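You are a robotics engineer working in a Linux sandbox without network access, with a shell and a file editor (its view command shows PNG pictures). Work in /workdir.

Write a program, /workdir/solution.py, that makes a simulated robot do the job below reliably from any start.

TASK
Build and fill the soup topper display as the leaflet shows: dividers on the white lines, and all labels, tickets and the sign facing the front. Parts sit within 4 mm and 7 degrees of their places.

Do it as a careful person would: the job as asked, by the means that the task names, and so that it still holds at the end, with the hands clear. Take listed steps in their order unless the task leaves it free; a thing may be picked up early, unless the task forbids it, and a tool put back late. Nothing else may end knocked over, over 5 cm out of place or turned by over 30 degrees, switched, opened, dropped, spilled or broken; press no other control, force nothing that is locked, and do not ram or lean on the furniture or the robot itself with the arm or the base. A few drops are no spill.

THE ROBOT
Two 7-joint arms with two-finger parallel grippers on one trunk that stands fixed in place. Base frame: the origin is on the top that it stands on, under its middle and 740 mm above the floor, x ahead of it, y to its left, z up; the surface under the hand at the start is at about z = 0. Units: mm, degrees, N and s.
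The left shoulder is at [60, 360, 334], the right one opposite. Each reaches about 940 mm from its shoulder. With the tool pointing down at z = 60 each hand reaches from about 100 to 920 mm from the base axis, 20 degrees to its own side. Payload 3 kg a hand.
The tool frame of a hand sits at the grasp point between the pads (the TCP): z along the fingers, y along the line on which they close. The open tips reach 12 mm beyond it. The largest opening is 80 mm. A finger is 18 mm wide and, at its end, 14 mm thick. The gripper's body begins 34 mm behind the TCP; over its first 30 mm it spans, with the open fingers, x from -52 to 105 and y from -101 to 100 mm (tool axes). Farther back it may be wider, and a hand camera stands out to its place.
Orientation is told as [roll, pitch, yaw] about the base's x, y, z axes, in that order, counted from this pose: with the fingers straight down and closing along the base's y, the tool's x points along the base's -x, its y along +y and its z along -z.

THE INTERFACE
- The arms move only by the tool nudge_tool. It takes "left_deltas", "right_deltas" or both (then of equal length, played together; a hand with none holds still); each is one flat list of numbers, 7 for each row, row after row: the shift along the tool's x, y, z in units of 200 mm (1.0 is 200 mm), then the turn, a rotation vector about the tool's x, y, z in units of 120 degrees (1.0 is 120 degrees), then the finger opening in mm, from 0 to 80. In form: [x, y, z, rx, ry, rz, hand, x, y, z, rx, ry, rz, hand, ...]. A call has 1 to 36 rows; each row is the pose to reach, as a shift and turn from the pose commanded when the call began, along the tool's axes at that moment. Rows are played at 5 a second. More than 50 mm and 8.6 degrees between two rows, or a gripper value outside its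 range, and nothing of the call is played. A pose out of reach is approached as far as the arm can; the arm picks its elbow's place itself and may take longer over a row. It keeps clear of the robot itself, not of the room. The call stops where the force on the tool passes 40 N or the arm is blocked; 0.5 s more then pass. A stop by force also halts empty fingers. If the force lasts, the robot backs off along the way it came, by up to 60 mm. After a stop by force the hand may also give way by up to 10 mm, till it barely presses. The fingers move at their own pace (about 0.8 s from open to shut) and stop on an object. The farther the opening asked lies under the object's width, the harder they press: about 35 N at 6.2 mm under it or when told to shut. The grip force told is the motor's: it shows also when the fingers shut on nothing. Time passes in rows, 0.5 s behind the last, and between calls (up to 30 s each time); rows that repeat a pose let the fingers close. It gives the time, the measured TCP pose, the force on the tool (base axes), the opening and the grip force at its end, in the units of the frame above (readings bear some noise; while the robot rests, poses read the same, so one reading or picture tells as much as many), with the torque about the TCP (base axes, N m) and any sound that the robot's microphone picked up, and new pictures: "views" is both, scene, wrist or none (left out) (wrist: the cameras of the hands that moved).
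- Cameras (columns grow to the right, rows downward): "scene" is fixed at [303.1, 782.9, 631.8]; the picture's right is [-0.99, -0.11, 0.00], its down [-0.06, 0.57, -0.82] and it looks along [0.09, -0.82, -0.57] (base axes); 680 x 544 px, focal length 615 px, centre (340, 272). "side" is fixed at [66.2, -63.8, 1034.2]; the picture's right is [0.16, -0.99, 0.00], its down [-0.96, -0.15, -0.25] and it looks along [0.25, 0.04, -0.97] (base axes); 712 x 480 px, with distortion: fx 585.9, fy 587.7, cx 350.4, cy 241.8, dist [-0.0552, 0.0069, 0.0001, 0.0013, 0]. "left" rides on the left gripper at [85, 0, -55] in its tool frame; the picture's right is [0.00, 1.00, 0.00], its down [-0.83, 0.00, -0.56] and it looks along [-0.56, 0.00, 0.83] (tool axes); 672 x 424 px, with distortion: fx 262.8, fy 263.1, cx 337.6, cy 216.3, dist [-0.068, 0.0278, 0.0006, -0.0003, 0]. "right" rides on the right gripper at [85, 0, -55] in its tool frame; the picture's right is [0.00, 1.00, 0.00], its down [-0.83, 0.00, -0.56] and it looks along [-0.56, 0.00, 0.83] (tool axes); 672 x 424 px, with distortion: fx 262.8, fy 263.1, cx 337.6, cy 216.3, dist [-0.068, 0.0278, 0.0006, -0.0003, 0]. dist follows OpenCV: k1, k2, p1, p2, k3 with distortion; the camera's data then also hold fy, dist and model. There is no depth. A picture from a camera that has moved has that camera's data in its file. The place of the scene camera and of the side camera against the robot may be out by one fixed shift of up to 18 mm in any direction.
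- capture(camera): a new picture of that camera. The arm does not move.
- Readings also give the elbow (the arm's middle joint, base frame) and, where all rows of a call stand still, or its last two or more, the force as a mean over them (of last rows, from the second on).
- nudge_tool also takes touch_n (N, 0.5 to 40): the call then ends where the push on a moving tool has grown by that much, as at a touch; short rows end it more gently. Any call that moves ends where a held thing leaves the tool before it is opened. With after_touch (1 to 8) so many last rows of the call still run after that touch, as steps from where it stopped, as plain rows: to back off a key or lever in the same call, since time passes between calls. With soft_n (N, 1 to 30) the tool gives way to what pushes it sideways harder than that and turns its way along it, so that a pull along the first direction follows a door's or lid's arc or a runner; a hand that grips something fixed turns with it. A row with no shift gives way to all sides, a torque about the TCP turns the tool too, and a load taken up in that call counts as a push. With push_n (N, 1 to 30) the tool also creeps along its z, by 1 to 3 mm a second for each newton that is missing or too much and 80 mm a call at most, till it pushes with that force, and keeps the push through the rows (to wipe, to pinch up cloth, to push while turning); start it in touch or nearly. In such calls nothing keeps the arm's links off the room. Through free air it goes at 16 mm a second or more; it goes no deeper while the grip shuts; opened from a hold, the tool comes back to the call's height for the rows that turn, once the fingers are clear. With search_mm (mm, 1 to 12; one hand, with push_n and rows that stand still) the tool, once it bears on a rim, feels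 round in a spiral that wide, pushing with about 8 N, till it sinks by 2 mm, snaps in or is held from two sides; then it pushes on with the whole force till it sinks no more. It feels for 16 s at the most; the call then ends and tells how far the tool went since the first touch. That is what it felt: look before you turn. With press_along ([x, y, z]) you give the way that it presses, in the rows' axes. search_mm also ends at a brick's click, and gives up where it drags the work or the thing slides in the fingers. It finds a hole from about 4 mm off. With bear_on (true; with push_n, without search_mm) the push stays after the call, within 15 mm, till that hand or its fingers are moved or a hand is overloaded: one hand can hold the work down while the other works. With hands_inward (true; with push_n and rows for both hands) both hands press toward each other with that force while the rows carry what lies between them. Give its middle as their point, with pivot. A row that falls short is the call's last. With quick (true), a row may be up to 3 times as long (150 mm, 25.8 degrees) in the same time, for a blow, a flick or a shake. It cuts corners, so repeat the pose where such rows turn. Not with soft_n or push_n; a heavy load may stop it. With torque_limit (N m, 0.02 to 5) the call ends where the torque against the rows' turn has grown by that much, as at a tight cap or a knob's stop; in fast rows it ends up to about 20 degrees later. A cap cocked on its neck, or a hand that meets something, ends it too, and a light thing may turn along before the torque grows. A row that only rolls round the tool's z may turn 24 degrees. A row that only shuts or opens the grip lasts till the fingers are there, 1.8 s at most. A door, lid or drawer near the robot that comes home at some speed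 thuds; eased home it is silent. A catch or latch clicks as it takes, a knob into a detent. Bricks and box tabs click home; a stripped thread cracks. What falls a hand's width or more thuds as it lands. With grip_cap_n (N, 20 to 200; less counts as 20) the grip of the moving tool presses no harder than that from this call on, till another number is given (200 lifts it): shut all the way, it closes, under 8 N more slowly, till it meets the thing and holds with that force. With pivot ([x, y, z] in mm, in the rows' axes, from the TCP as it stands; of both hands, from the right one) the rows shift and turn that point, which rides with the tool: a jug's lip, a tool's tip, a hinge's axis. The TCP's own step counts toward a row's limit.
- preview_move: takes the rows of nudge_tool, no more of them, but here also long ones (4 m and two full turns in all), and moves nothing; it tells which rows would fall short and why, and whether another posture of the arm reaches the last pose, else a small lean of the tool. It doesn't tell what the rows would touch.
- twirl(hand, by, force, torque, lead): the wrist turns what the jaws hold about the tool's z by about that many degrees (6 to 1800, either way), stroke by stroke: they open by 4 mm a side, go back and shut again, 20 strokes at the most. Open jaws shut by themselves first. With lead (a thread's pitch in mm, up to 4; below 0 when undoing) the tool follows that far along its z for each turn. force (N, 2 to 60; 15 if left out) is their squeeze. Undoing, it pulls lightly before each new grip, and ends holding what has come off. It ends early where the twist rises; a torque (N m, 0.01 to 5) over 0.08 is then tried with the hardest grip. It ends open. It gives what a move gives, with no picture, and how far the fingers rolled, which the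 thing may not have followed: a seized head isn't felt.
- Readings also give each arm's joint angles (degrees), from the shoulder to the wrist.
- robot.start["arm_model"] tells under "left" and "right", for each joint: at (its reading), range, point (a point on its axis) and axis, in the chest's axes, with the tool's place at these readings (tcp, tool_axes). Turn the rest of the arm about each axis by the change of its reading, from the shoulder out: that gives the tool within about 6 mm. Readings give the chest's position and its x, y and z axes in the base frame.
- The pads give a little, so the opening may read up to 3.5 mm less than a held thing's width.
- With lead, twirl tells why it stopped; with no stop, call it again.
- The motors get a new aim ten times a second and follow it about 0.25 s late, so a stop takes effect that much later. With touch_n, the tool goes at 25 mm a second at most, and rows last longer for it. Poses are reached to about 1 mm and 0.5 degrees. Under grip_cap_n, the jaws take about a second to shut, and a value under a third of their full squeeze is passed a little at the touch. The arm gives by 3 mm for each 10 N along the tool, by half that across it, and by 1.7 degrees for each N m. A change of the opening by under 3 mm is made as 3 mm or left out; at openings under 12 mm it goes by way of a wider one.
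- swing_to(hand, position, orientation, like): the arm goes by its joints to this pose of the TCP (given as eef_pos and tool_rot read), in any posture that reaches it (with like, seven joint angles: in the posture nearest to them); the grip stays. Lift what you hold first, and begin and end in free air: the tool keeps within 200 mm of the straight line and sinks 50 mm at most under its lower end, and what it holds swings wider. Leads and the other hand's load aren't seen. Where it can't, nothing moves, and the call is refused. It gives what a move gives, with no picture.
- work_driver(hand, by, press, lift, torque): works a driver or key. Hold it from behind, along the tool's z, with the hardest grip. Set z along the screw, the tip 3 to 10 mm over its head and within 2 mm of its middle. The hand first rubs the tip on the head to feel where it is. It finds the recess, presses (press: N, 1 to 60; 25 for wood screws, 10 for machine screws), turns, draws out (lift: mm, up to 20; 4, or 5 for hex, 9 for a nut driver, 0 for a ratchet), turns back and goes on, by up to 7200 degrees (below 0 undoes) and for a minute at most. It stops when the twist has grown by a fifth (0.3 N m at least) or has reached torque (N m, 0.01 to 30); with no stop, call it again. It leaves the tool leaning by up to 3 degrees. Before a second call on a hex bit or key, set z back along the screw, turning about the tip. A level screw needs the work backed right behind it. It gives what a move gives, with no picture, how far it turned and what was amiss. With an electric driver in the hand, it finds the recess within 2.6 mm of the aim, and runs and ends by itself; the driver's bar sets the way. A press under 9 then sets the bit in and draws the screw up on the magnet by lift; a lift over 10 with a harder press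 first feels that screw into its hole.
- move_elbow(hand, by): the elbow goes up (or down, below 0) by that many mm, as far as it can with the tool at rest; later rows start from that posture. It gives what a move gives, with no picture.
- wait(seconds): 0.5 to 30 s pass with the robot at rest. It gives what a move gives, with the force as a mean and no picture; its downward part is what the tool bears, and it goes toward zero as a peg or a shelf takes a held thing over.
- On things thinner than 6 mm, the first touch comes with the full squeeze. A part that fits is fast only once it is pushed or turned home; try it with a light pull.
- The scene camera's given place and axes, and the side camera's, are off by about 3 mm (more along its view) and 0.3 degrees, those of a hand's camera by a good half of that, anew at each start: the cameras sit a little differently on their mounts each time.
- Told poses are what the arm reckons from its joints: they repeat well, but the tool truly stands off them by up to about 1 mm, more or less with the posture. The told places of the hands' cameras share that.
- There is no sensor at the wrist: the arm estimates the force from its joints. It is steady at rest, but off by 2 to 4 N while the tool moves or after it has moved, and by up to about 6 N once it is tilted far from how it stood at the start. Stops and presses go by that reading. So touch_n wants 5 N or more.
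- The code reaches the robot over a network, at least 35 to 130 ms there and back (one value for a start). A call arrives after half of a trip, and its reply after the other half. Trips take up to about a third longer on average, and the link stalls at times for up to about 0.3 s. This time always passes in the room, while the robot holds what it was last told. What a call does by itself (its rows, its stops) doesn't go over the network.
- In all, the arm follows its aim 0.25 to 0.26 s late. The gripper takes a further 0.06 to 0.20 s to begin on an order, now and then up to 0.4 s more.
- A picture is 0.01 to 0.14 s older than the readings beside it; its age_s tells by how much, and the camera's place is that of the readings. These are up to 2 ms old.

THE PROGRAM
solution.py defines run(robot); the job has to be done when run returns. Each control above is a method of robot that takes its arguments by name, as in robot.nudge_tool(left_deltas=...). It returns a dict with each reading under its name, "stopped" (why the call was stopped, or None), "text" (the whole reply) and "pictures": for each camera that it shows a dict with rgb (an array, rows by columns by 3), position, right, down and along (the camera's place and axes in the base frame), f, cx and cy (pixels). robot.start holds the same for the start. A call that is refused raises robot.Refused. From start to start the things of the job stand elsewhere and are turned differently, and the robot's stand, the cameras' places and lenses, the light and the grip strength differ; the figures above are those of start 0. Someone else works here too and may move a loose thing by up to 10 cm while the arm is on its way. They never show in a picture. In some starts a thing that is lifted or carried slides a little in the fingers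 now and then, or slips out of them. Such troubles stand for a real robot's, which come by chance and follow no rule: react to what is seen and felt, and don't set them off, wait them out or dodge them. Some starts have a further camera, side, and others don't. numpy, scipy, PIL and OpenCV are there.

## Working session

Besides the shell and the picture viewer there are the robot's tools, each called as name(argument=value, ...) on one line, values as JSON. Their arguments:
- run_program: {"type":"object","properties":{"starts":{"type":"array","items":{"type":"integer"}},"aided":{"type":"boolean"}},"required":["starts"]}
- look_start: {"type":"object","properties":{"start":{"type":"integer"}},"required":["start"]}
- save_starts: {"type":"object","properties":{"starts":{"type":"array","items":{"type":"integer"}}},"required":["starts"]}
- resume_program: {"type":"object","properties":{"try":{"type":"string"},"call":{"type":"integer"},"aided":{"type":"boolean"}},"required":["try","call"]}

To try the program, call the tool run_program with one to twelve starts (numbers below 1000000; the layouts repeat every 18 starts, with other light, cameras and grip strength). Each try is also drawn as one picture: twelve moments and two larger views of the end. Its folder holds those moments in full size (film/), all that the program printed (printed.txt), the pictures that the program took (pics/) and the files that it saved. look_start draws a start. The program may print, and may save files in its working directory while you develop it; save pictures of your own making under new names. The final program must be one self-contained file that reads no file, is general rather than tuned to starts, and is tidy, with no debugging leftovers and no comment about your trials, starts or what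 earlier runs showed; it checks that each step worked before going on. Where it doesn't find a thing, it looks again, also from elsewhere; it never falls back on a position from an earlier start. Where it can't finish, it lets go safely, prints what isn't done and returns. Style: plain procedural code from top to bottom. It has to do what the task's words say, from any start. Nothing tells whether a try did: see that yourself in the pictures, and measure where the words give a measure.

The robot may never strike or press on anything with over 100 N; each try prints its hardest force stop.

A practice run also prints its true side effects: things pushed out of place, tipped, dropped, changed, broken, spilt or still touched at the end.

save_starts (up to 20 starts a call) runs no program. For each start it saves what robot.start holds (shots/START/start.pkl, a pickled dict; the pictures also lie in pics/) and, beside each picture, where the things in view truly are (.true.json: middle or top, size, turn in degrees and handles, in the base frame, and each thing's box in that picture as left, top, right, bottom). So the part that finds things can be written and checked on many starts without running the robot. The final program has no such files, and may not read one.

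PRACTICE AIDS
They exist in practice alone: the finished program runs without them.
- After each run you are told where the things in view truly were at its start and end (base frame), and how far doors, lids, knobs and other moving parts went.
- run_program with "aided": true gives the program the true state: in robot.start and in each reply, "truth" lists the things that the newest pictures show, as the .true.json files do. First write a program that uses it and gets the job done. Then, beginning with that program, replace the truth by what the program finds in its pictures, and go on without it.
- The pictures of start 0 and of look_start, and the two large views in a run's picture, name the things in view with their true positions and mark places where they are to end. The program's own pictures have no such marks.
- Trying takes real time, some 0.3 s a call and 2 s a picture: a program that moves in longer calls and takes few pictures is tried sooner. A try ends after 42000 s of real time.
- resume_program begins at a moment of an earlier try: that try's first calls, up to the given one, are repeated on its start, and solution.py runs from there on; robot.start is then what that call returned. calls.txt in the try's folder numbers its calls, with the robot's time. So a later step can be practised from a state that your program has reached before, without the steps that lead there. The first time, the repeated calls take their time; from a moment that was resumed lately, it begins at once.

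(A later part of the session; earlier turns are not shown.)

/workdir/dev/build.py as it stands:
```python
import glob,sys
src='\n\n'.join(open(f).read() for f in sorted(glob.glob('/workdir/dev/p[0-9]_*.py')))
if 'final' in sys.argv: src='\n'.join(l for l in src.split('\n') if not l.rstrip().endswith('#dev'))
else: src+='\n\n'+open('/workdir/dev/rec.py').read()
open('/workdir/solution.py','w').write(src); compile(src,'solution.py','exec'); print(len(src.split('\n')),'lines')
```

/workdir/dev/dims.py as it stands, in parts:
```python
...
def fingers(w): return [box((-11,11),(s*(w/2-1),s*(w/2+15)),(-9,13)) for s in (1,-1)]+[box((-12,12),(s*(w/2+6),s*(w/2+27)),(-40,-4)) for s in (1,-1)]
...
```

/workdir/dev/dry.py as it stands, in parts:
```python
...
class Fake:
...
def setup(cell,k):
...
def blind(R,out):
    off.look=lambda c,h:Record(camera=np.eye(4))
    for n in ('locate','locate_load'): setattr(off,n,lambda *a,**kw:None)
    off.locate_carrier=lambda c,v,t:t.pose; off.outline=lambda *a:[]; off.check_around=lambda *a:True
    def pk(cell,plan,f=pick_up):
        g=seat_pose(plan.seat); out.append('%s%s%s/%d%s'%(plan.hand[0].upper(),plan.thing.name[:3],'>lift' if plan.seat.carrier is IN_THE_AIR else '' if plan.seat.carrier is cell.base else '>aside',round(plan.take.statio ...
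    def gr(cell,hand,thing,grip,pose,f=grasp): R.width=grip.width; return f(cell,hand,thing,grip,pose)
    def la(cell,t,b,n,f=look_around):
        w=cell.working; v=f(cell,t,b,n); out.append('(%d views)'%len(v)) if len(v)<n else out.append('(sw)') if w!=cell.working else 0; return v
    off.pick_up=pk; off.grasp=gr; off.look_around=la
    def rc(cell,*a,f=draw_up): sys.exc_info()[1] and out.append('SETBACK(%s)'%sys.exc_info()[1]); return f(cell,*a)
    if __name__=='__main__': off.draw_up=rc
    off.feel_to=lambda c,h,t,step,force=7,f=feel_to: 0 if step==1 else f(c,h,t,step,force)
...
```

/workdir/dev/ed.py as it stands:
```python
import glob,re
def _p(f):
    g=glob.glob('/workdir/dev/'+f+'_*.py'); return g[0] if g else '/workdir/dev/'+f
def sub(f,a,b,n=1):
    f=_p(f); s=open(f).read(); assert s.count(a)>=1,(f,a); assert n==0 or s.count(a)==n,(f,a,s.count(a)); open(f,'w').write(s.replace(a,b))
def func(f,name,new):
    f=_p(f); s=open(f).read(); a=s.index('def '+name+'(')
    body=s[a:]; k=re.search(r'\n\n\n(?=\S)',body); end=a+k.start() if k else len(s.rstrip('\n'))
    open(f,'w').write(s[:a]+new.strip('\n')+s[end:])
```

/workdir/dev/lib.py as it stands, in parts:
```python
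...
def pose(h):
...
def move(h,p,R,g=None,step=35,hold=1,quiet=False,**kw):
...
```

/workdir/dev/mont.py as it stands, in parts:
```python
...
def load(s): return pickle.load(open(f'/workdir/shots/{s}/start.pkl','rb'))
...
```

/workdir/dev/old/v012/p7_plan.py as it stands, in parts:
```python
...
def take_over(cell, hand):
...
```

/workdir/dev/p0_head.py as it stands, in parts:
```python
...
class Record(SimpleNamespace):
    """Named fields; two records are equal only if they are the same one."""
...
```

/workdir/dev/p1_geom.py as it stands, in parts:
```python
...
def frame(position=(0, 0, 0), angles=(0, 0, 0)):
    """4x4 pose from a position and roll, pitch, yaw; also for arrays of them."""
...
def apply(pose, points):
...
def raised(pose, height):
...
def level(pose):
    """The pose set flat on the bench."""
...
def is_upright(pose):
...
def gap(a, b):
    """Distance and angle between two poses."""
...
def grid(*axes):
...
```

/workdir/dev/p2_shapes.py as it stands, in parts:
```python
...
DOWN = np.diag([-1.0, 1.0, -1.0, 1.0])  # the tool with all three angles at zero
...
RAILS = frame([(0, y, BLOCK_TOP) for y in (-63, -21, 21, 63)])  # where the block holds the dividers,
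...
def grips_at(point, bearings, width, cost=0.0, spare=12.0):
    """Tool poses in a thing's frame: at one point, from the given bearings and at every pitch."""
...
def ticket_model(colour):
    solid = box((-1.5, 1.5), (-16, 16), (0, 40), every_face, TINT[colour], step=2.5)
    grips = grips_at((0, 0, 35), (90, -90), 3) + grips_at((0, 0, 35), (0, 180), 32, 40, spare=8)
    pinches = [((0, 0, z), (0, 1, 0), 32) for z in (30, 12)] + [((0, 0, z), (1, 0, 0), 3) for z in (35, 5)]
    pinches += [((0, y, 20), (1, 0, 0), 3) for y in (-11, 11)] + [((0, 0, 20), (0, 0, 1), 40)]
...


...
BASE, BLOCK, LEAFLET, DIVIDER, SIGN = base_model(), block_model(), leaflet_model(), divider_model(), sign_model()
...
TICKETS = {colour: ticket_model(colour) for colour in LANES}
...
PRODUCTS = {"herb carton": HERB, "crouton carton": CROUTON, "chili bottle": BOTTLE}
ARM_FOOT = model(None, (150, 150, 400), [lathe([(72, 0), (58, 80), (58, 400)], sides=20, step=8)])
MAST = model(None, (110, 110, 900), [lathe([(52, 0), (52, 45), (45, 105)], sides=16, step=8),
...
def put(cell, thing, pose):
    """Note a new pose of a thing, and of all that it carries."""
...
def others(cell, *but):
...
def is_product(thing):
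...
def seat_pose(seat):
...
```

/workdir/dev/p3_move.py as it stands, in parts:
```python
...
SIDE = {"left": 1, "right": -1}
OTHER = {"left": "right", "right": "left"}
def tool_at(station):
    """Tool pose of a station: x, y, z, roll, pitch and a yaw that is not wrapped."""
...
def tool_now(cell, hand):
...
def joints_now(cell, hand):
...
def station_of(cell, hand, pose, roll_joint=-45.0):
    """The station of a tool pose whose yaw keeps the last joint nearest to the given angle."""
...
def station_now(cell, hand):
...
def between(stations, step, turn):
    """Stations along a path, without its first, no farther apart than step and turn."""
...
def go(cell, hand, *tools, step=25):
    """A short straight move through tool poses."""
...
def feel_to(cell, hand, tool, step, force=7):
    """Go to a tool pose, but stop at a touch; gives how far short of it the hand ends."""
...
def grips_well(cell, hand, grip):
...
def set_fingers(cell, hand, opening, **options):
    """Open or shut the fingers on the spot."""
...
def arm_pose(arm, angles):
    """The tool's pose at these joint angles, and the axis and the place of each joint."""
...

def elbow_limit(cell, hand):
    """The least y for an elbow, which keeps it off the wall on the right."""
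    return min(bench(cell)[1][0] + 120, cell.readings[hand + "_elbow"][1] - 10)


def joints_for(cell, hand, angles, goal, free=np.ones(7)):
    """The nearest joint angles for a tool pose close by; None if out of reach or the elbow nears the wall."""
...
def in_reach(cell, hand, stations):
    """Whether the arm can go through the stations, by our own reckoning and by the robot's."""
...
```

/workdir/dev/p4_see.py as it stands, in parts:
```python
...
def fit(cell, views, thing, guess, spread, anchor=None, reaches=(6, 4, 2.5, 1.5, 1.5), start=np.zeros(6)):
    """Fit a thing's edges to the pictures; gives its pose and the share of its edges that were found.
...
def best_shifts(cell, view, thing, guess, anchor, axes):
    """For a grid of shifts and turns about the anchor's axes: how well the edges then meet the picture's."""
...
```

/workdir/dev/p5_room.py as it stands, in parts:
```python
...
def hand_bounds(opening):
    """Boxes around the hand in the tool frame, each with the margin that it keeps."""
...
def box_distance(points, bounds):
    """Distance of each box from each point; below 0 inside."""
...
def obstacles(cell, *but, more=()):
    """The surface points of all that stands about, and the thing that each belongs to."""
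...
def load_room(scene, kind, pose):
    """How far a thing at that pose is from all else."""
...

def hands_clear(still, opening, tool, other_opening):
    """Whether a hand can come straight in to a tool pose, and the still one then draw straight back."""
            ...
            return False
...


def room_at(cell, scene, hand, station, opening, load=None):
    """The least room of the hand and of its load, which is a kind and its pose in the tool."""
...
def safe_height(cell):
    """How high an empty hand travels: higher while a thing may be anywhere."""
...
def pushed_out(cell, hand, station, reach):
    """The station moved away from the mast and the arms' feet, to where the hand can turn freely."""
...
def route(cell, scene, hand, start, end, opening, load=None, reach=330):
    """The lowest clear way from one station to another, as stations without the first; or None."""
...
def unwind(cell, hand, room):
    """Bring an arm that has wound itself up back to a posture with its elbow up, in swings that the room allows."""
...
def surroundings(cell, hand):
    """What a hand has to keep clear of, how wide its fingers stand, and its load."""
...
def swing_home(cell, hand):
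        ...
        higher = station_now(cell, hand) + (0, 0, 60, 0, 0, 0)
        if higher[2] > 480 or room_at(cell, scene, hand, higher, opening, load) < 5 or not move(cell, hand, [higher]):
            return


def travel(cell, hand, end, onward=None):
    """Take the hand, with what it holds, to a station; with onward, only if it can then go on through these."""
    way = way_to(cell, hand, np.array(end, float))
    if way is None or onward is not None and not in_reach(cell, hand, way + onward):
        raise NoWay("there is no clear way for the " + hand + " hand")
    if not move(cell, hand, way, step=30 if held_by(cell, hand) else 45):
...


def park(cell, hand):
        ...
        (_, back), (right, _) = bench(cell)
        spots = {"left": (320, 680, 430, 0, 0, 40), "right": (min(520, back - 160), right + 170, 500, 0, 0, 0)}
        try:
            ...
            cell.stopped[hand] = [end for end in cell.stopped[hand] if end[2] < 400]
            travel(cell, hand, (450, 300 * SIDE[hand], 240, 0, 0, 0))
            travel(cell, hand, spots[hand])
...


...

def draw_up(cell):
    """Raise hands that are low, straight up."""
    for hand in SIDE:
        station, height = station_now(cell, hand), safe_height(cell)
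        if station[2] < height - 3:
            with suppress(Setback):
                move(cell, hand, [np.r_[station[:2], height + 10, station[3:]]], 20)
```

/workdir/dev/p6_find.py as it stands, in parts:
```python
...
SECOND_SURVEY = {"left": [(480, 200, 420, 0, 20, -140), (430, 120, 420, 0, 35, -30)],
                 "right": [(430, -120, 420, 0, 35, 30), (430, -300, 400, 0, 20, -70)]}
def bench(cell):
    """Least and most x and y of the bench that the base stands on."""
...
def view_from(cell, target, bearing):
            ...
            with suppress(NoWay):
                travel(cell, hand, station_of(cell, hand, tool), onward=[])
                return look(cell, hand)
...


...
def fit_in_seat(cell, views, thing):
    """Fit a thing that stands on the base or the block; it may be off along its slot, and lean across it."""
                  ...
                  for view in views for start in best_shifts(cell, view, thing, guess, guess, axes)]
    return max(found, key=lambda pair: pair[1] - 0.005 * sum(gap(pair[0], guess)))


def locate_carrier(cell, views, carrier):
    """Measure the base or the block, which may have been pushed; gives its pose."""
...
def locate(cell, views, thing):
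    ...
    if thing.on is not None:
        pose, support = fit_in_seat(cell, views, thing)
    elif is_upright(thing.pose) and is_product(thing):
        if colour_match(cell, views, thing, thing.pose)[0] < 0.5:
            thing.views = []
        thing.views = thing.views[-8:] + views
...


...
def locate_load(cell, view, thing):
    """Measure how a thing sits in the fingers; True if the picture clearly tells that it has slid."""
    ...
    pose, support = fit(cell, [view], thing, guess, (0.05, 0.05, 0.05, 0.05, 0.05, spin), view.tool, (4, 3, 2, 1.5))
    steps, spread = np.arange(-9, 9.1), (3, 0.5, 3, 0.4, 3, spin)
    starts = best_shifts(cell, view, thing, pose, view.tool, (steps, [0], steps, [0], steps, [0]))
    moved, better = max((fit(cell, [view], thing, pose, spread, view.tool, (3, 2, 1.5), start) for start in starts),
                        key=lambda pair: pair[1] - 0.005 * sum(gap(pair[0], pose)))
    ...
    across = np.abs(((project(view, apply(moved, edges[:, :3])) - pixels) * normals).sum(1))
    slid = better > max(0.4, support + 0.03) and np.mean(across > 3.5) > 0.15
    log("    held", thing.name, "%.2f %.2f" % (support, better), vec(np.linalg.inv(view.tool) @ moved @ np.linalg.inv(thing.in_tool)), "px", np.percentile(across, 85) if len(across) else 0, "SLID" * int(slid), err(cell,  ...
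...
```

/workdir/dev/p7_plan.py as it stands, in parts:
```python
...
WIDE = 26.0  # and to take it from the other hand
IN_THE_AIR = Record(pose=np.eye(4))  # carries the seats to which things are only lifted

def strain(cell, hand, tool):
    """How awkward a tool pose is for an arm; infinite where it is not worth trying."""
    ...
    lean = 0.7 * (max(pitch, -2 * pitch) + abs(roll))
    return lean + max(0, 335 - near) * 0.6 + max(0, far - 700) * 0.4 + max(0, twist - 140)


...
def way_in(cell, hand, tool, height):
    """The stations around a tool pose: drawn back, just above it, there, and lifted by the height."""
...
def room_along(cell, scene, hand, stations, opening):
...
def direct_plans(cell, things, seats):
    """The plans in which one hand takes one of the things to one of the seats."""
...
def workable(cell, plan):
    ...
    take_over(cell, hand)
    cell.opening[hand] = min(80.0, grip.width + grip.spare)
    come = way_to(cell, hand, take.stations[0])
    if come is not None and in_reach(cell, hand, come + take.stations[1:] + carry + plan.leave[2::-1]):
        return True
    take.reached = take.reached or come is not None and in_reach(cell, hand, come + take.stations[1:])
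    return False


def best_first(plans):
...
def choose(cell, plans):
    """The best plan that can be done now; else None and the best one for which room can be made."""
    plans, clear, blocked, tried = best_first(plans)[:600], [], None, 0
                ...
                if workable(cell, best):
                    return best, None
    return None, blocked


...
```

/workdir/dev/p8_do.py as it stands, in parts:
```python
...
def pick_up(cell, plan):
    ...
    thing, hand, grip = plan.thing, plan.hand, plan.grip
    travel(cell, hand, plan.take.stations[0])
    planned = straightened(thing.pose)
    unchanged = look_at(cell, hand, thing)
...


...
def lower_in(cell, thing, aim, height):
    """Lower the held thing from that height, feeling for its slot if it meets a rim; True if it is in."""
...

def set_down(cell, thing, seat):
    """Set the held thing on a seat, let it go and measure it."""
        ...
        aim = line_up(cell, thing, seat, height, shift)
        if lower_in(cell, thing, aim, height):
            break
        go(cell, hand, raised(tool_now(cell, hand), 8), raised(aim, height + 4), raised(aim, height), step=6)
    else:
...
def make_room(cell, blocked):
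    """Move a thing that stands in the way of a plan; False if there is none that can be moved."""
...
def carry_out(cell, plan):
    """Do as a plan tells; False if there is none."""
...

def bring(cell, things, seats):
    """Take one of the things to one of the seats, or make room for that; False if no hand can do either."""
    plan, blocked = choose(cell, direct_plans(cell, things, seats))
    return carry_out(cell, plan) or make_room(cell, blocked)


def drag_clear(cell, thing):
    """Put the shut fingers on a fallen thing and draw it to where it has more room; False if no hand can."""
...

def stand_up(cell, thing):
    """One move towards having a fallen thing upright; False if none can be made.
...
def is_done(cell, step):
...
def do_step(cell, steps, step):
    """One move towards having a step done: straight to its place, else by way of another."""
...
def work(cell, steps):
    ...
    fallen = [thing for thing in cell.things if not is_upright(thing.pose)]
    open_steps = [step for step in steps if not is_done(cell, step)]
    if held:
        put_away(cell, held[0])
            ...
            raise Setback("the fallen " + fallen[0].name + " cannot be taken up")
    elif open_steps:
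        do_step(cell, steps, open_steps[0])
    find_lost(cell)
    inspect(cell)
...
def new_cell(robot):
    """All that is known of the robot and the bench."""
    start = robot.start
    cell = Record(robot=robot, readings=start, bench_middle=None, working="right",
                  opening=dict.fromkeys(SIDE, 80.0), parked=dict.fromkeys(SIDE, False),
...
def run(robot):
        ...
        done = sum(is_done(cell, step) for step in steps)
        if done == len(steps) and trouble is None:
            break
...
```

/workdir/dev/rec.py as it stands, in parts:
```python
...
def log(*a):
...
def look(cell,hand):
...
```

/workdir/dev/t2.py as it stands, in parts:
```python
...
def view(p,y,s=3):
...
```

```bash
cd /workdir && mkdir -p dev/old/v018 && cp dev/p[0-9]_*.py dev/old/v018/ && cat > dev/t49.py <<'E'
from dry import *
R=Fake(14); cell=new_cell(R); setup(cell,14); off.elbow_limit=lambda c,h:-9999
def path(sts,hand='right'):
    q=joints_now(cell,hand); cur=station_now(cell,hand); out=[]
    for s in sts:
        m=0
        for st in between([cur,np.array(s,float)],40,7.5):
            q=joints_for(cell,hand,q,tool_at(st))
            if q is None: return out+['fail']
            m=min(m,arm_pose(cell.arm[hand],q)[2][3,1])
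        out.append((int(m),np.int32(q).tolist())); cur=np.array(s,float)
    return out
home=(450,-340,420,0,0,0)
for last in [(450,-250,370,0,10,170),(500,-250,350,0,10,160),(520,-220,350,0,15,160),(540,-250,350,0,20,170),(560,-250,340,0,25,170),(500,-280,340,0,10,160)]:
  for mid in [(420,-200,380,0,15,90),(480,-200,360,0,15,90)]:
    print(mid,last,[p[0] for p in path([(430,-280,400,0,30,0),mid,last,home])])
print(path(SECOND_SURVEY['right']+[home]))
R=load('018_start14',False)
print([ (i,np.int32(r[2]['right_elbow']).tolist()) for i,r in enumerate(R[:22]) if isinstance(r[2],dict) and 'right_elbow' in r[2]])
E
cd dev && python3 t49.py
```

```text
(420, -200, 380, 0, 15, 90) (450, -250, 370, 0, 10, 170) [-356, -377, -447, -441]
(480, -200, 360, 0, 15, 90) (450, -250, 370, 0, 10, 170) [-356, -354, -432, -426]
(420, -200, 380, 0, 15, 90) (500, -250, 350, 0, 10, 160) [-356, -377, -404, -402]
(480, -200, 360, 0, 15, 90) (500, -250, 350, 0, 10, 160) [-356, -354, -394, -391]
(420, -200, 380, 0, 15, 90) (520, -220, 350, 0, 15, 160) [-356, -377, -386, -385]
(480, -200, 360, 0, 15, 90) (520, -220, 350, 0, 15, 160) [-356, -354, -378, -377]
(420, -200, 380, 0, 15, 90) (540, -250, 350, 0, 20, 170) [-356, -377, -396, -393]
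(480, -200, 360, 0, 15, 90) (540, -250, 350, 0, 20, 170) [-356, -354, -387, -384]
(420, -200, 380, 0, 15, 90) (560, -250, 340, 0, 25, 170) [-356, -377, -385, -383]
(480, -200, 360, 0, 15, 90) (560, -250, 340, 0, 25, 170) [-356, -354, -378, -375]
(420, -200, 380, 0, 15, 90) (500, -280, 340, 0, 10, 160) [-356, -377, -411, -408]
(480, -200, 360, 0, 15, 90) (500, -280, 340, 0, 10, 160) [-356, -354, -399, -397]
[(-342, [18, 2, 13, 100, 1, 111, 2]), (-359, [-2, -29, 2, 137, 20, 79, 64]), (-374, [6, -30, -3, 135, -1, 74, 4])]
[(0, [110, -344, 656]), (1, [110, -344, 656]), (3, [110, -344, 656]), (5, [110, -344, 656]), (6, [71, -355, 660]), (8, [4, -376, 655]), (10, [-16, -427, 644]), (11, [-26, -359, 649]), (12, [-30, -353, 648]), (13, [-30, -353, 648]), (15, [138, -254, 633]), (16, [185, -141, 541]), (19, [194, -128, 521]), (20, [196, -119, 506]), (21, [196, -119, 506])]
```

```bash
cd /workdir/dev && sed -i 's/^for last in .*/for last in [(490,-200,350,0,10,160),(490,-220,350,0,10,160),(480,-180,350,0,10,165),(490,-190,360,0,10,165)]:/; s/^  for mid in .*/  for mid in [(420,-200,380,0,15,90),(450,-190,370,0,15,90)]:/; /^R=load/,$d' t49.py && python3 t49.py
```

```text
(420, -200, 380, 0, 15, 90) (490, -200, 350, 0, 10, 160) [-356, -377, -393, -392]
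(450, -190, 370, 0, 15, 90) (490, -200, 350, 0, 10, 160) [-356, -361, -388, -387]
(420, -200, 380, 0, 15, 90) (490, -220, 350, 0, 10, 160) [-356, -377, -400, -398]
(450, -190, 370, 0, 15, 90) (490, -220, 350, 0, 10, 160) [-356, -361, -394, -393]
(420, -200, 380, 0, 15, 90) (480, -180, 350, 0, 10, 165) [-356, -377, -394, -393]
(450, -190, 370, 0, 15, 90) (480, -180, 350, 0, 10, 165) [-356, -361, -389, -388]
(420, -200, 380, 0, 15, 90) (490, -190, 360, 0, 10, 165) [-356, -377, -394, -393]
(450, -190, 370, 0, 15, 90) (490, -190, 360, 0, 10, 165) [-356, -361, -389, -388]
[(-342, [18, 2, 13, 100, 1, 111, 2]), (-359, [-2, -29, 2, 137, 20, 79, 64]), (-374, [6, -30, -3, 135, -1, 74, 4])]
```

```bash
cd /workdir/dev && cat > e2.py <<'E'
from ed import *
sub('p6','(450, -250, 370, 0, 10, 170)','(490, -220, 355, 0, 10, 160)')
# elbow
func('p3','elbow_limit','''
def elbow_limit(cell, hand):
    """The least y for an elbow, which keeps it off the wall on the right."""
    return min(bench(cell)[1][0] + 122, cell.readings[hand + "_elbow"][1] - 3)
''')
# ways with previews
func('p5','way_to','''
def way_to(cell, hand, end, onward=()):
    """A clear way that the arm can follow, with what it holds, to a station and on through others; or None."""
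    if any(np.linalg.norm(end - vain) < 8 for vain in cell.stopped[hand]):
        return None
    scene, opening, load = surroundings(cell, hand)
    if cell.parked[OTHER[hand]]:
        unwind(cell, hand, room_at(cell, scene, hand, station_now(cell, hand), opening, load))
    for reach in (330, 470):
        way = route(cell, scene, hand, station_now(cell, hand), end, opening, load, reach)
        if way is not None and in_reach(cell, hand, [*way, *onward]):
            return way
    return None
''')
sub('p5','''def travel(cell, hand, end, onward=None):
    """Take the hand, with what it holds, to a station; with onward, only if it can then go on through these."""
    way = way_to(cell, hand, np.array(end, float))
    if way is None or onward is not None and not in_reach(cell, hand, way + onward):
''','''def travel(cell, hand, end, onward=()):
    """Take the hand, with what it holds, to a station, but only if it can then go on through the onward ones."""
    way = way_to(cell, hand, np.array(end, float), onward)
    if way is None:
''')
sub('p6','travel(cell, hand, station_of(cell, hand, tool), onward=[])','travel(cell, hand, station_of(cell, hand, tool))')
sub('p5','''        if higher[2] > 480 or room_at(cell, scene, hand, higher, opening, load) < 5 or not move(cell, hand, [higher]):
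            return
''','''        if not (higher[2] < 480 and room_at(cell, scene, hand, higher, opening, load) > 5
                and in_reach(cell, hand, [higher]) and move(cell, hand, [higher])):
            return
''')
func('p5','draw_up','''
def draw_up(cell):
    """Raise hands that are low: straight up, else drawn back along the fingers or away from the robot."""
    for hand in SIDE:
        now, height = station_now(cell, hand), safe_height(cell) + 10
        if now[2] < height - 13:
            up, back = np.r_[now[:2], height, now[3:]], np.r_[apply(tool_at(now), (0, 0, -40)), now[3:]]
            out = pushed_out(cell, hand, up, 400)
            ways = [[up], [back, np.r_[back[:2], up[2:]]], [now + (0, 0, 40, 0, 0, 0), out], [back, out], [back]]
            with suppress(Setback):
                move(cell, hand, next((way for way in ways if in_reach(cell, hand, way)), [up]), 20, touch_n=25)
''')
sub('p5',', 20, touch_n=25)',', 20)')
sub('p7','''    come = way_to(cell, hand, take.stations[0])
    if come is not None and in_reach(cell, hand, come + take.stations[1:] + carry + plan.leave[2::-1]):
        return True
    take.reached = take.reached or come is not None and in_reach(cell, hand, come + take.stations[1:])
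    return False
''','''    if way_to(cell, hand, take.stations[0], take.stations[1:] + carry + plan.leave[2::-1]) is not None:
        return True
    take.reached = take.reached or way_to(cell, hand, take.stations[0], take.stations[1:]) is not None
    return False
''')
# guard round the feet
sub('p5','''def hands_clear(''','''def foot_room(cell, tool):
    """How far a hand's body and camera are from the axis of the nearer arm's foot."""
    feet = np.array([(*shoulder[:2], tool[2, 3] - back * tool[2, 2])
                     for shoulder in cell.shoulder.values() for back in (50, 100)])
    if np.linalg.norm(feet - tool[:3, 3], axis=1).min() > 280:
        return 150.0
    return float(box_distance((feet - tool[:3, 3]) @ tool[:3, :3], hand_bounds(0)[:4]).min())


def hands_clear(''')
sub('p7','''    return lean + max(0, 335 - near) * 0.6 + max(0, far - 700) * 0.4 + max(0, twist - 140)
''','''    cramp = max(0, 335 - near) * 0.6 + max(0, FOOT_GUARD - foot_room(cell, tool)) * 1.5
    return lean + cramp + max(0, far - 700) * 0.4 + max(0, twist - 140)
''')
sub('p7','''IN_THE_AIR =''','''FOOT_GUARD = 112.0  # the robot keeps a hand about this far from the axis of an arm's foot
IN_THE_AIR =''')
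sub('p2','''ARM_FOOT = model''','''RAIL_GRIPS = [grip for y in RAILS[:, 1, 3] for grip in grips_at((0, y, 25), (0, 180), 13, abs(y) / 4, spare=14)]
ARM_FOOT = model''')
open('p7_plan.py','a').write('''

def ticket_room(cell, block):
    """The least room to the arms' feet for a hand that takes a ticket by its faces, with the block at that pose."""
    hold = frame((0, 0, 35), (0, 0, 90)) @ DOWN
    return min((foot_room(cell, block @ thing.place @ hold) for thing in others(cell)
                if thing.on is cell.block and thing.kind in TICKETS.values()), default=np.inf)


def block_places(cell):
    """Poses to which the block can be slid to give more room at its tickets, the best first."""
    block, found = cell.block, []
    scene = obstacles(cell, block, *[thing for thing in cell.things if thing.on is block])
    for move_by in grid(range(0, 141, 10), range(-60, 61, 15), (0, 12, -12)):
        poses = [frame((*move_by[:2] * share, 0)) @ block.pose @ frame(angles=(0, 0, move_by[2] * share))
                 for share in (0.5, 1)]
        room = ticket_room(cell, poses[1])
        if room > ticket_room(cell, block.pose) + 10 and all(load_room(scene, BLOCK, raised(pose, 9)) > 8 for pose in poses):
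            cost = np.linalg.norm(move_by * (1, 1, 2)) + 5 * max(0, FOOT_GUARD + 15 - room)
            found.append(Record(pose=poses[1], cost=cost))
    return [one.pose for one in best_first(found)]


def slides(cell, goal):
    """Hands, grips on an empty rail and stations to slide the block to a pose, the best first."""
    block = cell.block
    scene, rest = obstacles(cell), obstacles(cell, block, *[thing for thing in cell.things if thing.on is block])
    for one in best_first(Record(hand=hand, grip=grip, cost=grip.cost + 15 * (hand != cell.working) + sum(
            strain(cell, hand, pose @ grip.pose) for pose in (block.pose, goal))) for grip in RAIL_GRIPS for hand in SIDE):
        come, leave = [way_in(cell, one.hand, level(pose) @ one.grip.pose, 0)[:3] for pose in (block.pose, goal)]
        opening = one.grip.width + one.grip.spare
        if min(room_along(cell, scene, one.hand, come, opening).min(),
               room_along(cell, rest, one.hand, [come[2], *leave[::-1]], opening).min()) > 0:
            yield one.hand, one.grip, come + leave[::-1]
''')
sub('p8','''def stand_up(cell, thing):''','''def slide_with(cell, hand, grip, goal):
    """Pinch a rail of the block, which the hand is above, and slide it to a pose."""
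    block = cell.block
    start = level(locate_carrier(cell, [look(cell, hand)], block))
    _, above, there, _ = [tool_at(station) for station in way_in(cell, hand, start @ grip.pose, 0)]
    go(cell, hand, above)
    if feel_to(cell, hand, there, 4) < 3:
        set_fingers(cell, hand, 0, grip_cap_n=BLOCK.squeeze)
        log("  pinched", cell.readings[hand + "_grip_width"], cell.readings[hand + "_ft_force"])  #dev
        if grips_well(cell, hand, grip):
            held = np.linalg.inv(start) @ tool_now(cell, hand)
            move(cell, hand, [station_of(cell, hand, goal @ held, joints_now(cell, hand)[6])], 6)
            log("  slid", cell.readings[hand + "_grip_width"], cell.readings[hand + "_ft_force"])  #dev
            put(cell, block, level(tool_now(cell, hand) @ np.linalg.inv(held)))
            cell.way_back = np.linalg.inv(block.pose) @ start @ cell.way_back
        set_fingers(cell, hand, grip.width + grip.spare)
    back, above, _, _ = [tool_at(station) for station in way_in(cell, hand, tool_now(cell, hand), 0)]
    go(cell, hand, above, back, step=12)
    locate_carrier(cell, [look(cell, hand)], block)


def slide_block(cell, goals):
    """Slide the block to the first of the poses that a hand can take it to; False if there is none."""
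    for goal in goals[:6]:
        for hand, grip, stations in islice(slides(cell, goal), 12):
            take_over(cell, hand)
            cell.opening[hand] = grip.width + grip.spare
            with suppress(NoWay):
                travel(cell, hand, stations[0], onward=stations[1:])
                log("SLIDE", hand, stations[2], stations[3])  #dev
                slide_with(cell, hand, grip, goal)
                return True
    return False


def block_is_off(cell):
    """Whether the block has been slid, and is still to be slid back."""
    shift, turn = gap(cell.way_back, np.eye(4))
    return shift > 25 or turn > 15


def tend_block(cell, step):
    """Slide the block out where its tickets are too near an arm's foot, and back after them; False if it stays."""
    if step is not None and "ticket" in step.name:
        return ticket_room(cell, cell.block.pose) < FOOT_GUARD and slide_block(cell, block_places(cell))
    return block_is_off(cell) and slide_block(cell, [level(cell.block.pose @ cell.way_back)])


def stand_up(cell, thing):''')
sub('p8','''    open_steps = [step for step in steps if not is_done(cell, step)]
''','''    step = next((step for step in steps if not is_done(cell, step)), None)
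''')
sub('p8','''    elif open_steps:
        do_step(cell, steps, open_steps[0])
''','''    elif not tend_block(cell, step) and step is not None:
        do_step(cell, steps, step)
''')
sub('p8','bench_middle=None, working="right",','bench_middle=None, way_back=np.eye(4), working="right",')
sub('p8','if done == len(steps) and trouble is None:','if done == len(steps) and trouble is None and not block_is_off(cell):')
sub('p8','''if not is_done(cell, step)]
    if left or''','''if not is_done(cell, step)] + ["putting the block back"] * block_is_off(cell)
    if left or''')
# load that has slid
sub('p6','''    steps, spread = np.arange(-9, 9.1), (3, 0.5, 3, 0.4, 3, spin)
    starts = best_shifts(cell, view, thing, pose, view.tool, (steps, [0], steps, [0], steps, [0]))
''','''    shifts, turns, spread = np.arange(-14, 14.1), np.arange(-12, 12.1), (3, 0.5, 3, 0.4, 3, spin)
    starts = best_shifts(cell, view, thing, pose, view.tool, (shifts, [0], shifts, [0], turns, [0]))
''')
sub('p6','slid = better > max(0.4, support + 0.03) and np.mean(across > 3.5) > 0.15','slid = better > max(0.4, support + (0.03 if np.mean(across > 3.5) > 0.15 else 0.25))')
# divider left on a tooth
sub('p6','''    return max(found, key=lambda pair: pair[1] - 0.005 * sum(gap(pair[0], guess)))
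''','''    if found[0][1] < 0.85 and thing.kind is DIVIDER:  # one end may rest on a tooth
        for tilted in guess @ frame((0, 0, 8.2), [(0, 9.2, 0), (0, -9.2, 0)]):
            found.append(fit(cell, views, thing, tilted, (4, 1.5, 1.5, 2.5, 2, 1.5), tilted, (8, 5, 3, 2, 1.5)))
    return max(found, key=lambda pair: pair[1] - 0.005 * sum(gap(pair[0], guess)))
''')
sub('p6','''        pose, support = fit_in_seat(cell, views, thing)
''','''        pose, support = fit_in_seat(cell, views, thing)
        if not is_upright(pose):
            thing.on, thing.place = None, None
''')
sub('p8','''        if lower_in(cell, thing, aim, height):
            break
''','''        if lower_in(cell, thing, aim, height) and (is_product(thing) or sits_right(cell, thing, seat)):
            break
''')
sub('p8','''def set_down(''','''def sits_right(cell, thing, seat):
    """Whether a part that is still held is down in its seat, also if it has given way in the fingers."""
    if not locate_load(cell, look(cell, thing.hand), thing):
        return True
    shift, turn = gap(thing.pose, seat_pose(seat))
    return shift < 4 and turn < 4


def set_down(''')
E
python3 e2.py && sed -i "s/    off.pick_up=pk;/    def sw(cell,hand,grip,goal,f=slide_with): R.width=13; a=cell.block.pose.copy(); f(cell,hand,grip,goal); R.w[hand]=0; out.append('SLIDE%s%s/%d'%(hand[0],np.int32((cell.block.pose-a)[:2,3]).tolist(),gap(a,cell.block.pose)[1]))\n    off.slide_with=sw; off.pick_up=pk;/" dry.py && nproc && (for k in 14 15 3 17; do timeout 550 python3 dry.py $k > /tmp/dry$k.txt 2>&1 & done; wait; cat /tmp/dry{14,15,3,17}.txt | cut -c1-420)
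```

```text
sed: -e expression #1, char 166: unknown option to 's'
```

```bash
cd /workdir/dev && python3 - <<'E'
from ed import *
sub('dry.py',"    off.pick_up=pk;","    def sw(cell,hand,grip,goal,f=slide_with): R.width=13; a=cell.block.pose.copy(); f(cell,hand,grip,goal); R.w[hand]=0; out.append('SLIDE%s%s/%d'%(hand[0],np.int32((cell.block.pose-a)[:2,3]).tolist(),gap(a,cell.block.pose)[1]))\n    off.slide_with=sw; off.pick_up=pk;")
E
nproc; (for k in 14 15 3 17; do OMP_NUM_THREADS=1 timeout 550 python3 dry.py $k > /tmp/dry$k.txt 2>&1 & done; wait; cat /tmp/dry{14,15,3,17}.txt | cut -c1-420)
```

```text
2
14 Rdiv/10 Rdiv/0 Rdiv/0 Rdiv/0 SLIDEr[109, 0]/0 Ryel/-10 Rgre/0 Rred/0 SLIDEr[-109, 0]/0 Rher/0 Rchi>aside/0 Lher/0 Lcro/0 Rcro/0 Rchi/0 SETBACK(there is no clear way for the right hand) SETBACK(there is no clear way for the right hand) SETBACK(there is no clear way for the right hand) Lchi/0 Lsig/0 15s
15 Rdiv/10 Rdiv/0 Rdiv/0 Rdiv/10 SLIDEr[100, 14]/11 Ryel/10 Lcro>aside/0 Rgre/10 Rred/0 SLIDEr[-100, -14]/11 Rher/0 Lher/0 Lcro/0 Lcro/0 Lchi/0 Lchi/0 Rsig/0 14s
3 Rdiv/10 Rdiv/0 Rdiv/0 Rdiv/0 SLIDEr[90, 0]/12 Ryel/0e Rgre/-40 Rred/0 SLIDEr[-89, 0]/12 Rher/0 Rher/0 Rcro/0 Rcro/0 Rchi/0 Rchi/0 Rsig/0 12s
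17 Rdiv/10 Rdiv/0 Rdiv/0 Rdiv/0 SLIDEr[60, -30]/0 Ryel/20e Rgre/10 Rred/20 SLIDEr[-59, 30]/0 Rher/0 Lher/0 Lcro/0 Rcro/20 Rchi/0 Rchi/10 Rsig/0 12s
```

```bash
cd /workdir/dev && (python3 dry.py 3 v > /tmp/d3.txt & python3 dry.py 14 v > /tmp/d14.txt; wait); grep -n -A14 "^SLIDE" /tmp/d3.txt | grep -v "off aim\|lowered\|gripped" | head -24 | cut -c1-200; echo; grep -B12 -A6 -m1 SETBACK /tmp/d14.txt | cut -c1-200
```

```text
21:SLIDE right [276.4, 223.7, 25.0, 0.0, 0.0, -7.0] [362.2, 224.6, 25.0, 0.0, 0.0, -19.0]
22-  pinched 13 [0.0, 0.0, 0.0]
23-  slid 13 [0.0, 0.0, 0.0]
24-STEP yellow ticket [-79.0, -6.0] 0.0 
25-  try yellow ticket right [296.8, 336.0, 45.0, 0.0, 0.0, 161.0] [339.0, 2.0, 47.0, 0.0, 0.0, 180.0] width 32 cost 66.7 room 7.5
29-STEP green ticket [-79.0, -54.0] 0.0 
30-  try green ticket right [276.3, 276.4, 45.0, -0.0, -40.0, 71.0] [339.0, -46.0, 47.0, -0.0, -40.0, 90.0] width 3 cost 150.4 room 0.8
34-   arm cannot follow right [346.6, -55.6, 168.0] [95, -1, -60, 140, -130, -23, 116] -328.1
35-   arm cannot follow right [383.6, -18.9, 161.0] [28, 13, 6, 129, -142, -17, 114] -298.0
--
60:SLIDE right [362.2, 224.6, 25.0, 0.0, 0.0, -19.0] [276.4, 223.7, 25.0, 0.0, 0.0, -7.0]
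61-  pinched 13 [0.0, 0.0, 0.0]
62-  slid 13 [0.0, 0.0, 0.0]
63-STEP herb carton [21.5, -54.0] 0.0 
64-  try herb carton right [201.0, 103.0, 54.0, 0.0, 0.0, 88.0] [439.5, -46.0, 66.0, 0.0, 0.0, 90.0] width 40 cost 21.8 room 5.1
68-STEP herb carton [-21.5, -54.0] 0.0 
69-  try herb carton right [276.0, -152.0, 54.0, 0.0, 0.0, 43.0] [396.5, -46.0, 66.0, 0.0, 0.0, 0.0] width 28 cost 27.2 room 3.0
70-   arm cannot follow right [276.0, -152.0, 119.0] [164, 10, -122, 170, -103, -17, 101] -403.6
71-   arm cannot follow right [276.0, -152.0, 119.0] [164, 10, -122, 170, -103, -17, 101] -403.6

STEP chili bottle [21.5, 48.0] 0.0 
  try chili bottle right [580.0, -237.0, 105.0, 0.0, 0.0, 60.0] [389.5, 106.0, 117.0, 0.0, 0.0, 60.0] width 24.6 cost 15.8 room 4.4
  gripped 24.6 0.0 [0.0, 0.0, 0.0]
    off aim [0.0, 0.0, 0.0, 0.0, 0.0, 0.0]
  lowered: short -1.5 lateral [0.0, 0.0] [0.0, 0.0, 0.0] 24.6
   arm cannot follow right [301.7, 115.1, 181.9] [106, 14, -41, 128, -2, 44, 107] -234.1
STEP chili bottle [-21.5, 48.0] 0.0 
  try chili bottle left [218.0, -217.0, 105.0, 0.0, 0.0, -5.0] [346.5, 106.0, 117.0, 0.0, 0.0, -60.0] width 24.6 cost 60.4 room 0.9
   arm cannot follow right [398.7, -101.4, 323.3] [58, -23, -18, 143, -15, 56, 72] -420.0
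   arm cannot follow right [504.4, -222.5, 411.6] [53, -22, -31, 127, -14, 69, 39] -429.9
   arm cannot follow right [412.9, -196.2, 225.5] [52, -21, -28, 156, -18, 41, 48] -422.9
   arm cannot follow right [450.0, -300.0, 240.0] [40, -22, -33, 153, -16, 46, 21] -429.5
SETBACK there is no clear way for the right hand
STEP chili bottle [-21.5, 48.0] 0.0 
  try chili bottle left [218.0, -217.0, 105.0, 0.0, 0.0, -5.0] [346.5, 106.0, 117.0, 0.0, 0.0, -60.0] width 24.6 cost 60.4 room 0.9
   arm cannot follow right [398.7, -101.4, 323.3] [58, -23, -18, 143, -15, 56, 72] -420.0
   arm cannot follow right [504.4, -222.5, 411.6] [53, -22, -31, 127, -14, 69, 39] -429.9
   arm cannot follow right [412.9, -196.2, 225.5] [52, -21, -28, 156, -18, 41, 48] -422.9
   arm cannot follow right [450.0, -300.0, 240.0] [40, -22, -33, 153, -16, 46, 21] -429.5
```

```bash
cd /workdir/dev && cat > e3.py <<'E'
from ed import *
sub('p5','(min(520, back - 160), right + 170, 500, 0, 0, 0)','(min(600, back - 130), right + 170, 500, 0, 0, 0)')
sub('p5','travel(cell, hand, (450, 300 * SIDE[hand], 240, 0, 0, 0))','travel(cell, hand, (min(540, back - 200), 250 * SIDE[hand], 340, 0, 0, 0))')
sub('p5','for reach in (330, 470):','for reach in (330, 450, 550):')
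sub('p2','(0, 180), 32, 40, spare=8)','(0, 180), 32, 90, spare=8)')
sub('p7','''"""The best plan that can be done now; else None and the best one for which room can be made."""''','''"""The best plan that can be done now, and a better one for which room can be made; each may be None."""''')
sub('p7','return best, None','return best, blocked')
func('p8','bring','''
def bring(cell, things, seats):
    """Take one of the things to one of the seats, or first make room if that pays; False if no hand can do either."""
    plan, blocked = choose(cell, direct_plans(cell, things, seats))
    pays = blocked is not None and (plan is None or plan.cost > blocked.cost + 70)
    return pays and make_room(cell, blocked) or carry_out(cell, plan)
''')
sub('p8','''    travel(cell, hand, plan.take.stations[0])
''','''    take_over(cell, hand)
    cell.opening[hand] = min(80.0, grip.width + grip.spare)
    travel(cell, hand, plan.take.stations[0])
''')
sub('p7','''    cell.opening[hand] = min(80.0, grip.width + grip.spare)
    if way_to''','''    cell.opening[hand] = min(80.0, grip.width + grip.spare)
    if way_to''')
E
python3 e3.py; cat > dall.sh <<'E'
#!/bin/bash
cd /workdir/dev; export OMP_NUM_THREADS=1
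python3 dry.py 0 1 2 3 4 5 6 7 8 > /tmp/da.txt 2>&1 & python3 dry.py 9 10 11 12 13 14 15 16 17 > /tmp/db.txt 2>&1; wait
cat /tmp/da.txt /tmp/db.txt | grep -v "no truth" | sed 's/there is no clear way for the/noway/g; s#/0\b##g' | cut -c1-300
E
chmod +x dall.sh; ./dall.sh
```

```text
0 Rdiv Rdiv Rdiv Ldiv Ryel Rgre Rred Rher Rher Lcro Lcro Lchi Rchi Rsig 5s
1 Rdiv/10 Rdiv Rdiv Ldiv/10 SLIDEl[20, 0] Ryel Rgre/10 Rred Rher Rcro>aside Rher/10 Rcro Rcro Rchi Rchi/10 Rsig 7s
2 Rdiv Rdiv Rcro>aside Rdiv Rdiv SLIDEr[20, -15] Ryel Rgre Rred SLIDEr[-20, 14] Rher Lher Lcro Lcro Rchi Rchi/20 Lsig 6s
3 Rdiv/10 Rdiv Rdiv Rdiv SLIDEr[90, 0]/12 Lcro>aside Ryel Rgre Rred SLIDEr[-89, 0]/12 Rher Rher/30 Rcro Rcro Rchi Rchi Rsig 6s
4 Rdiv/10 Rdiv Rdiv Rdiv SLIDEr[60, 0]/11 Ryel/-10 Rgre Rchi>aside Rred SLIDEr[-60, 0]/11 Rher Rher Rcro Lcro Lchi Lchi/10 Lsig 7s
5 Rdiv Rdiv Rdiv Rdiv Ryel Rgre/20 Rred Lher Lchi>aside Lher Lcro Rcro/10 Rchi Lchi/10 Lsig 6s
6 Rdiv Rdiv Rdiv/10 Rdiv/10 Ryel Rgre Rred Rher Rchi>aside Lher/20 Rcro Lcro/10 Rchi Rchi/20 Rsig 11s
7 Rdiv Rdiv Rdiv Rdiv Ryel Rcro>aside Rgre/10 Rred Rher Lher Lcro Lcro Lchi Lchi/20 Lsig 6s
8 Rdiv/20 Rdiv Rdiv Rdiv SLIDEr[40, 0] Ryel Rgre/10 Rred SLIDEr[-40, 0] Rher Rher Rcro Lcro Lchi Lchi Lsig 6s
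9 Rdiv Rdiv Rdiv Ldiv/10 Ryel Rgre Rred Rher Rher Rcro Rcro Rchi Lchi Lsig 4s
10 Rdiv Rdiv Rdiv Rdiv SLIDEr[20, -15]/12 Ryel Rgre/10 Rred SLIDEr[-20, 15]/11 Rher Rher/20 Rcro Rcro/20 Rchi Lchi/10 Lsig 5s
11 Rdiv Rdiv Rdiv Rcro>aside Rdiv SLIDEr[30, -30]/12 Ryel/10 Rgre/10 Rred SLIDEr[-29, 30]/12 Rher Lher Lcro Rcro Rchi Rchi/10 Rsig 6s
12 Rdiv/10 Rdiv Rdiv Rdiv Ryel Rgre Rred Rher Rher Rcro Lcro Rchi Rchi/10 Rsig 5s
13 Rdiv Rdiv Rdiv Rdiv SLIDEr[40, -30]/11 Ryel/10 Rgre/10 Rred SLIDEr[-40, 30]/11 Lher Lher Lcro Rcro Lchi Lchi/10 Lsig 5s
14 Rdiv/10 Rdiv Rdiv Rdiv SLIDEr[110, 0] Ryel/-10 Rgre Rred SLIDEr[-110, 0] Rher Rchi>aside Lher Lcro Rcro Rchi Lchi Lsig 7s
   (out of reach left [202 -96 182] (14, [124, 6, -48, 137, -8, 44, 119]) )
15 Rdiv/10 Rdiv Rdiv Rdiv/10 SLIDEr[100, 14]/11 Ryel/10 Lcro>aside Rgre/10 Rred SLIDEr[-100, -14]/12 Rher Lher Lcro Lcro SETBACK(noway left hand) SETBACK(noway left hand) SETBACK(noway left hand) SETBACK(noway left hand) Lchi Lchi Rsig 18s
16 Rdiv Rdiv Rdiv Rdiv Ryel Rgre/10 Rred Lher Lher Lcro Rcro Rchi Lchi Lsig 5s
17 Rdiv/10 Rdiv Rdiv Rdiv SLIDEr[60, -30] Rchi>aside Ryel Rgre/10 Rred SLIDEr[-59, 30] Rher Lher Lcro Rcro/20 Rchi Rchi/10 Rsig 6s
```

```bash
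cd /workdir && python3 - <<'E'
import sys; sys.path.insert(0,'dev')
from ed import *
sub('p8','return shift > 25 or turn > 15','return shift > 30 or turn > 15')
E
python3 dev/build.py
```

```text
2423 lines
```

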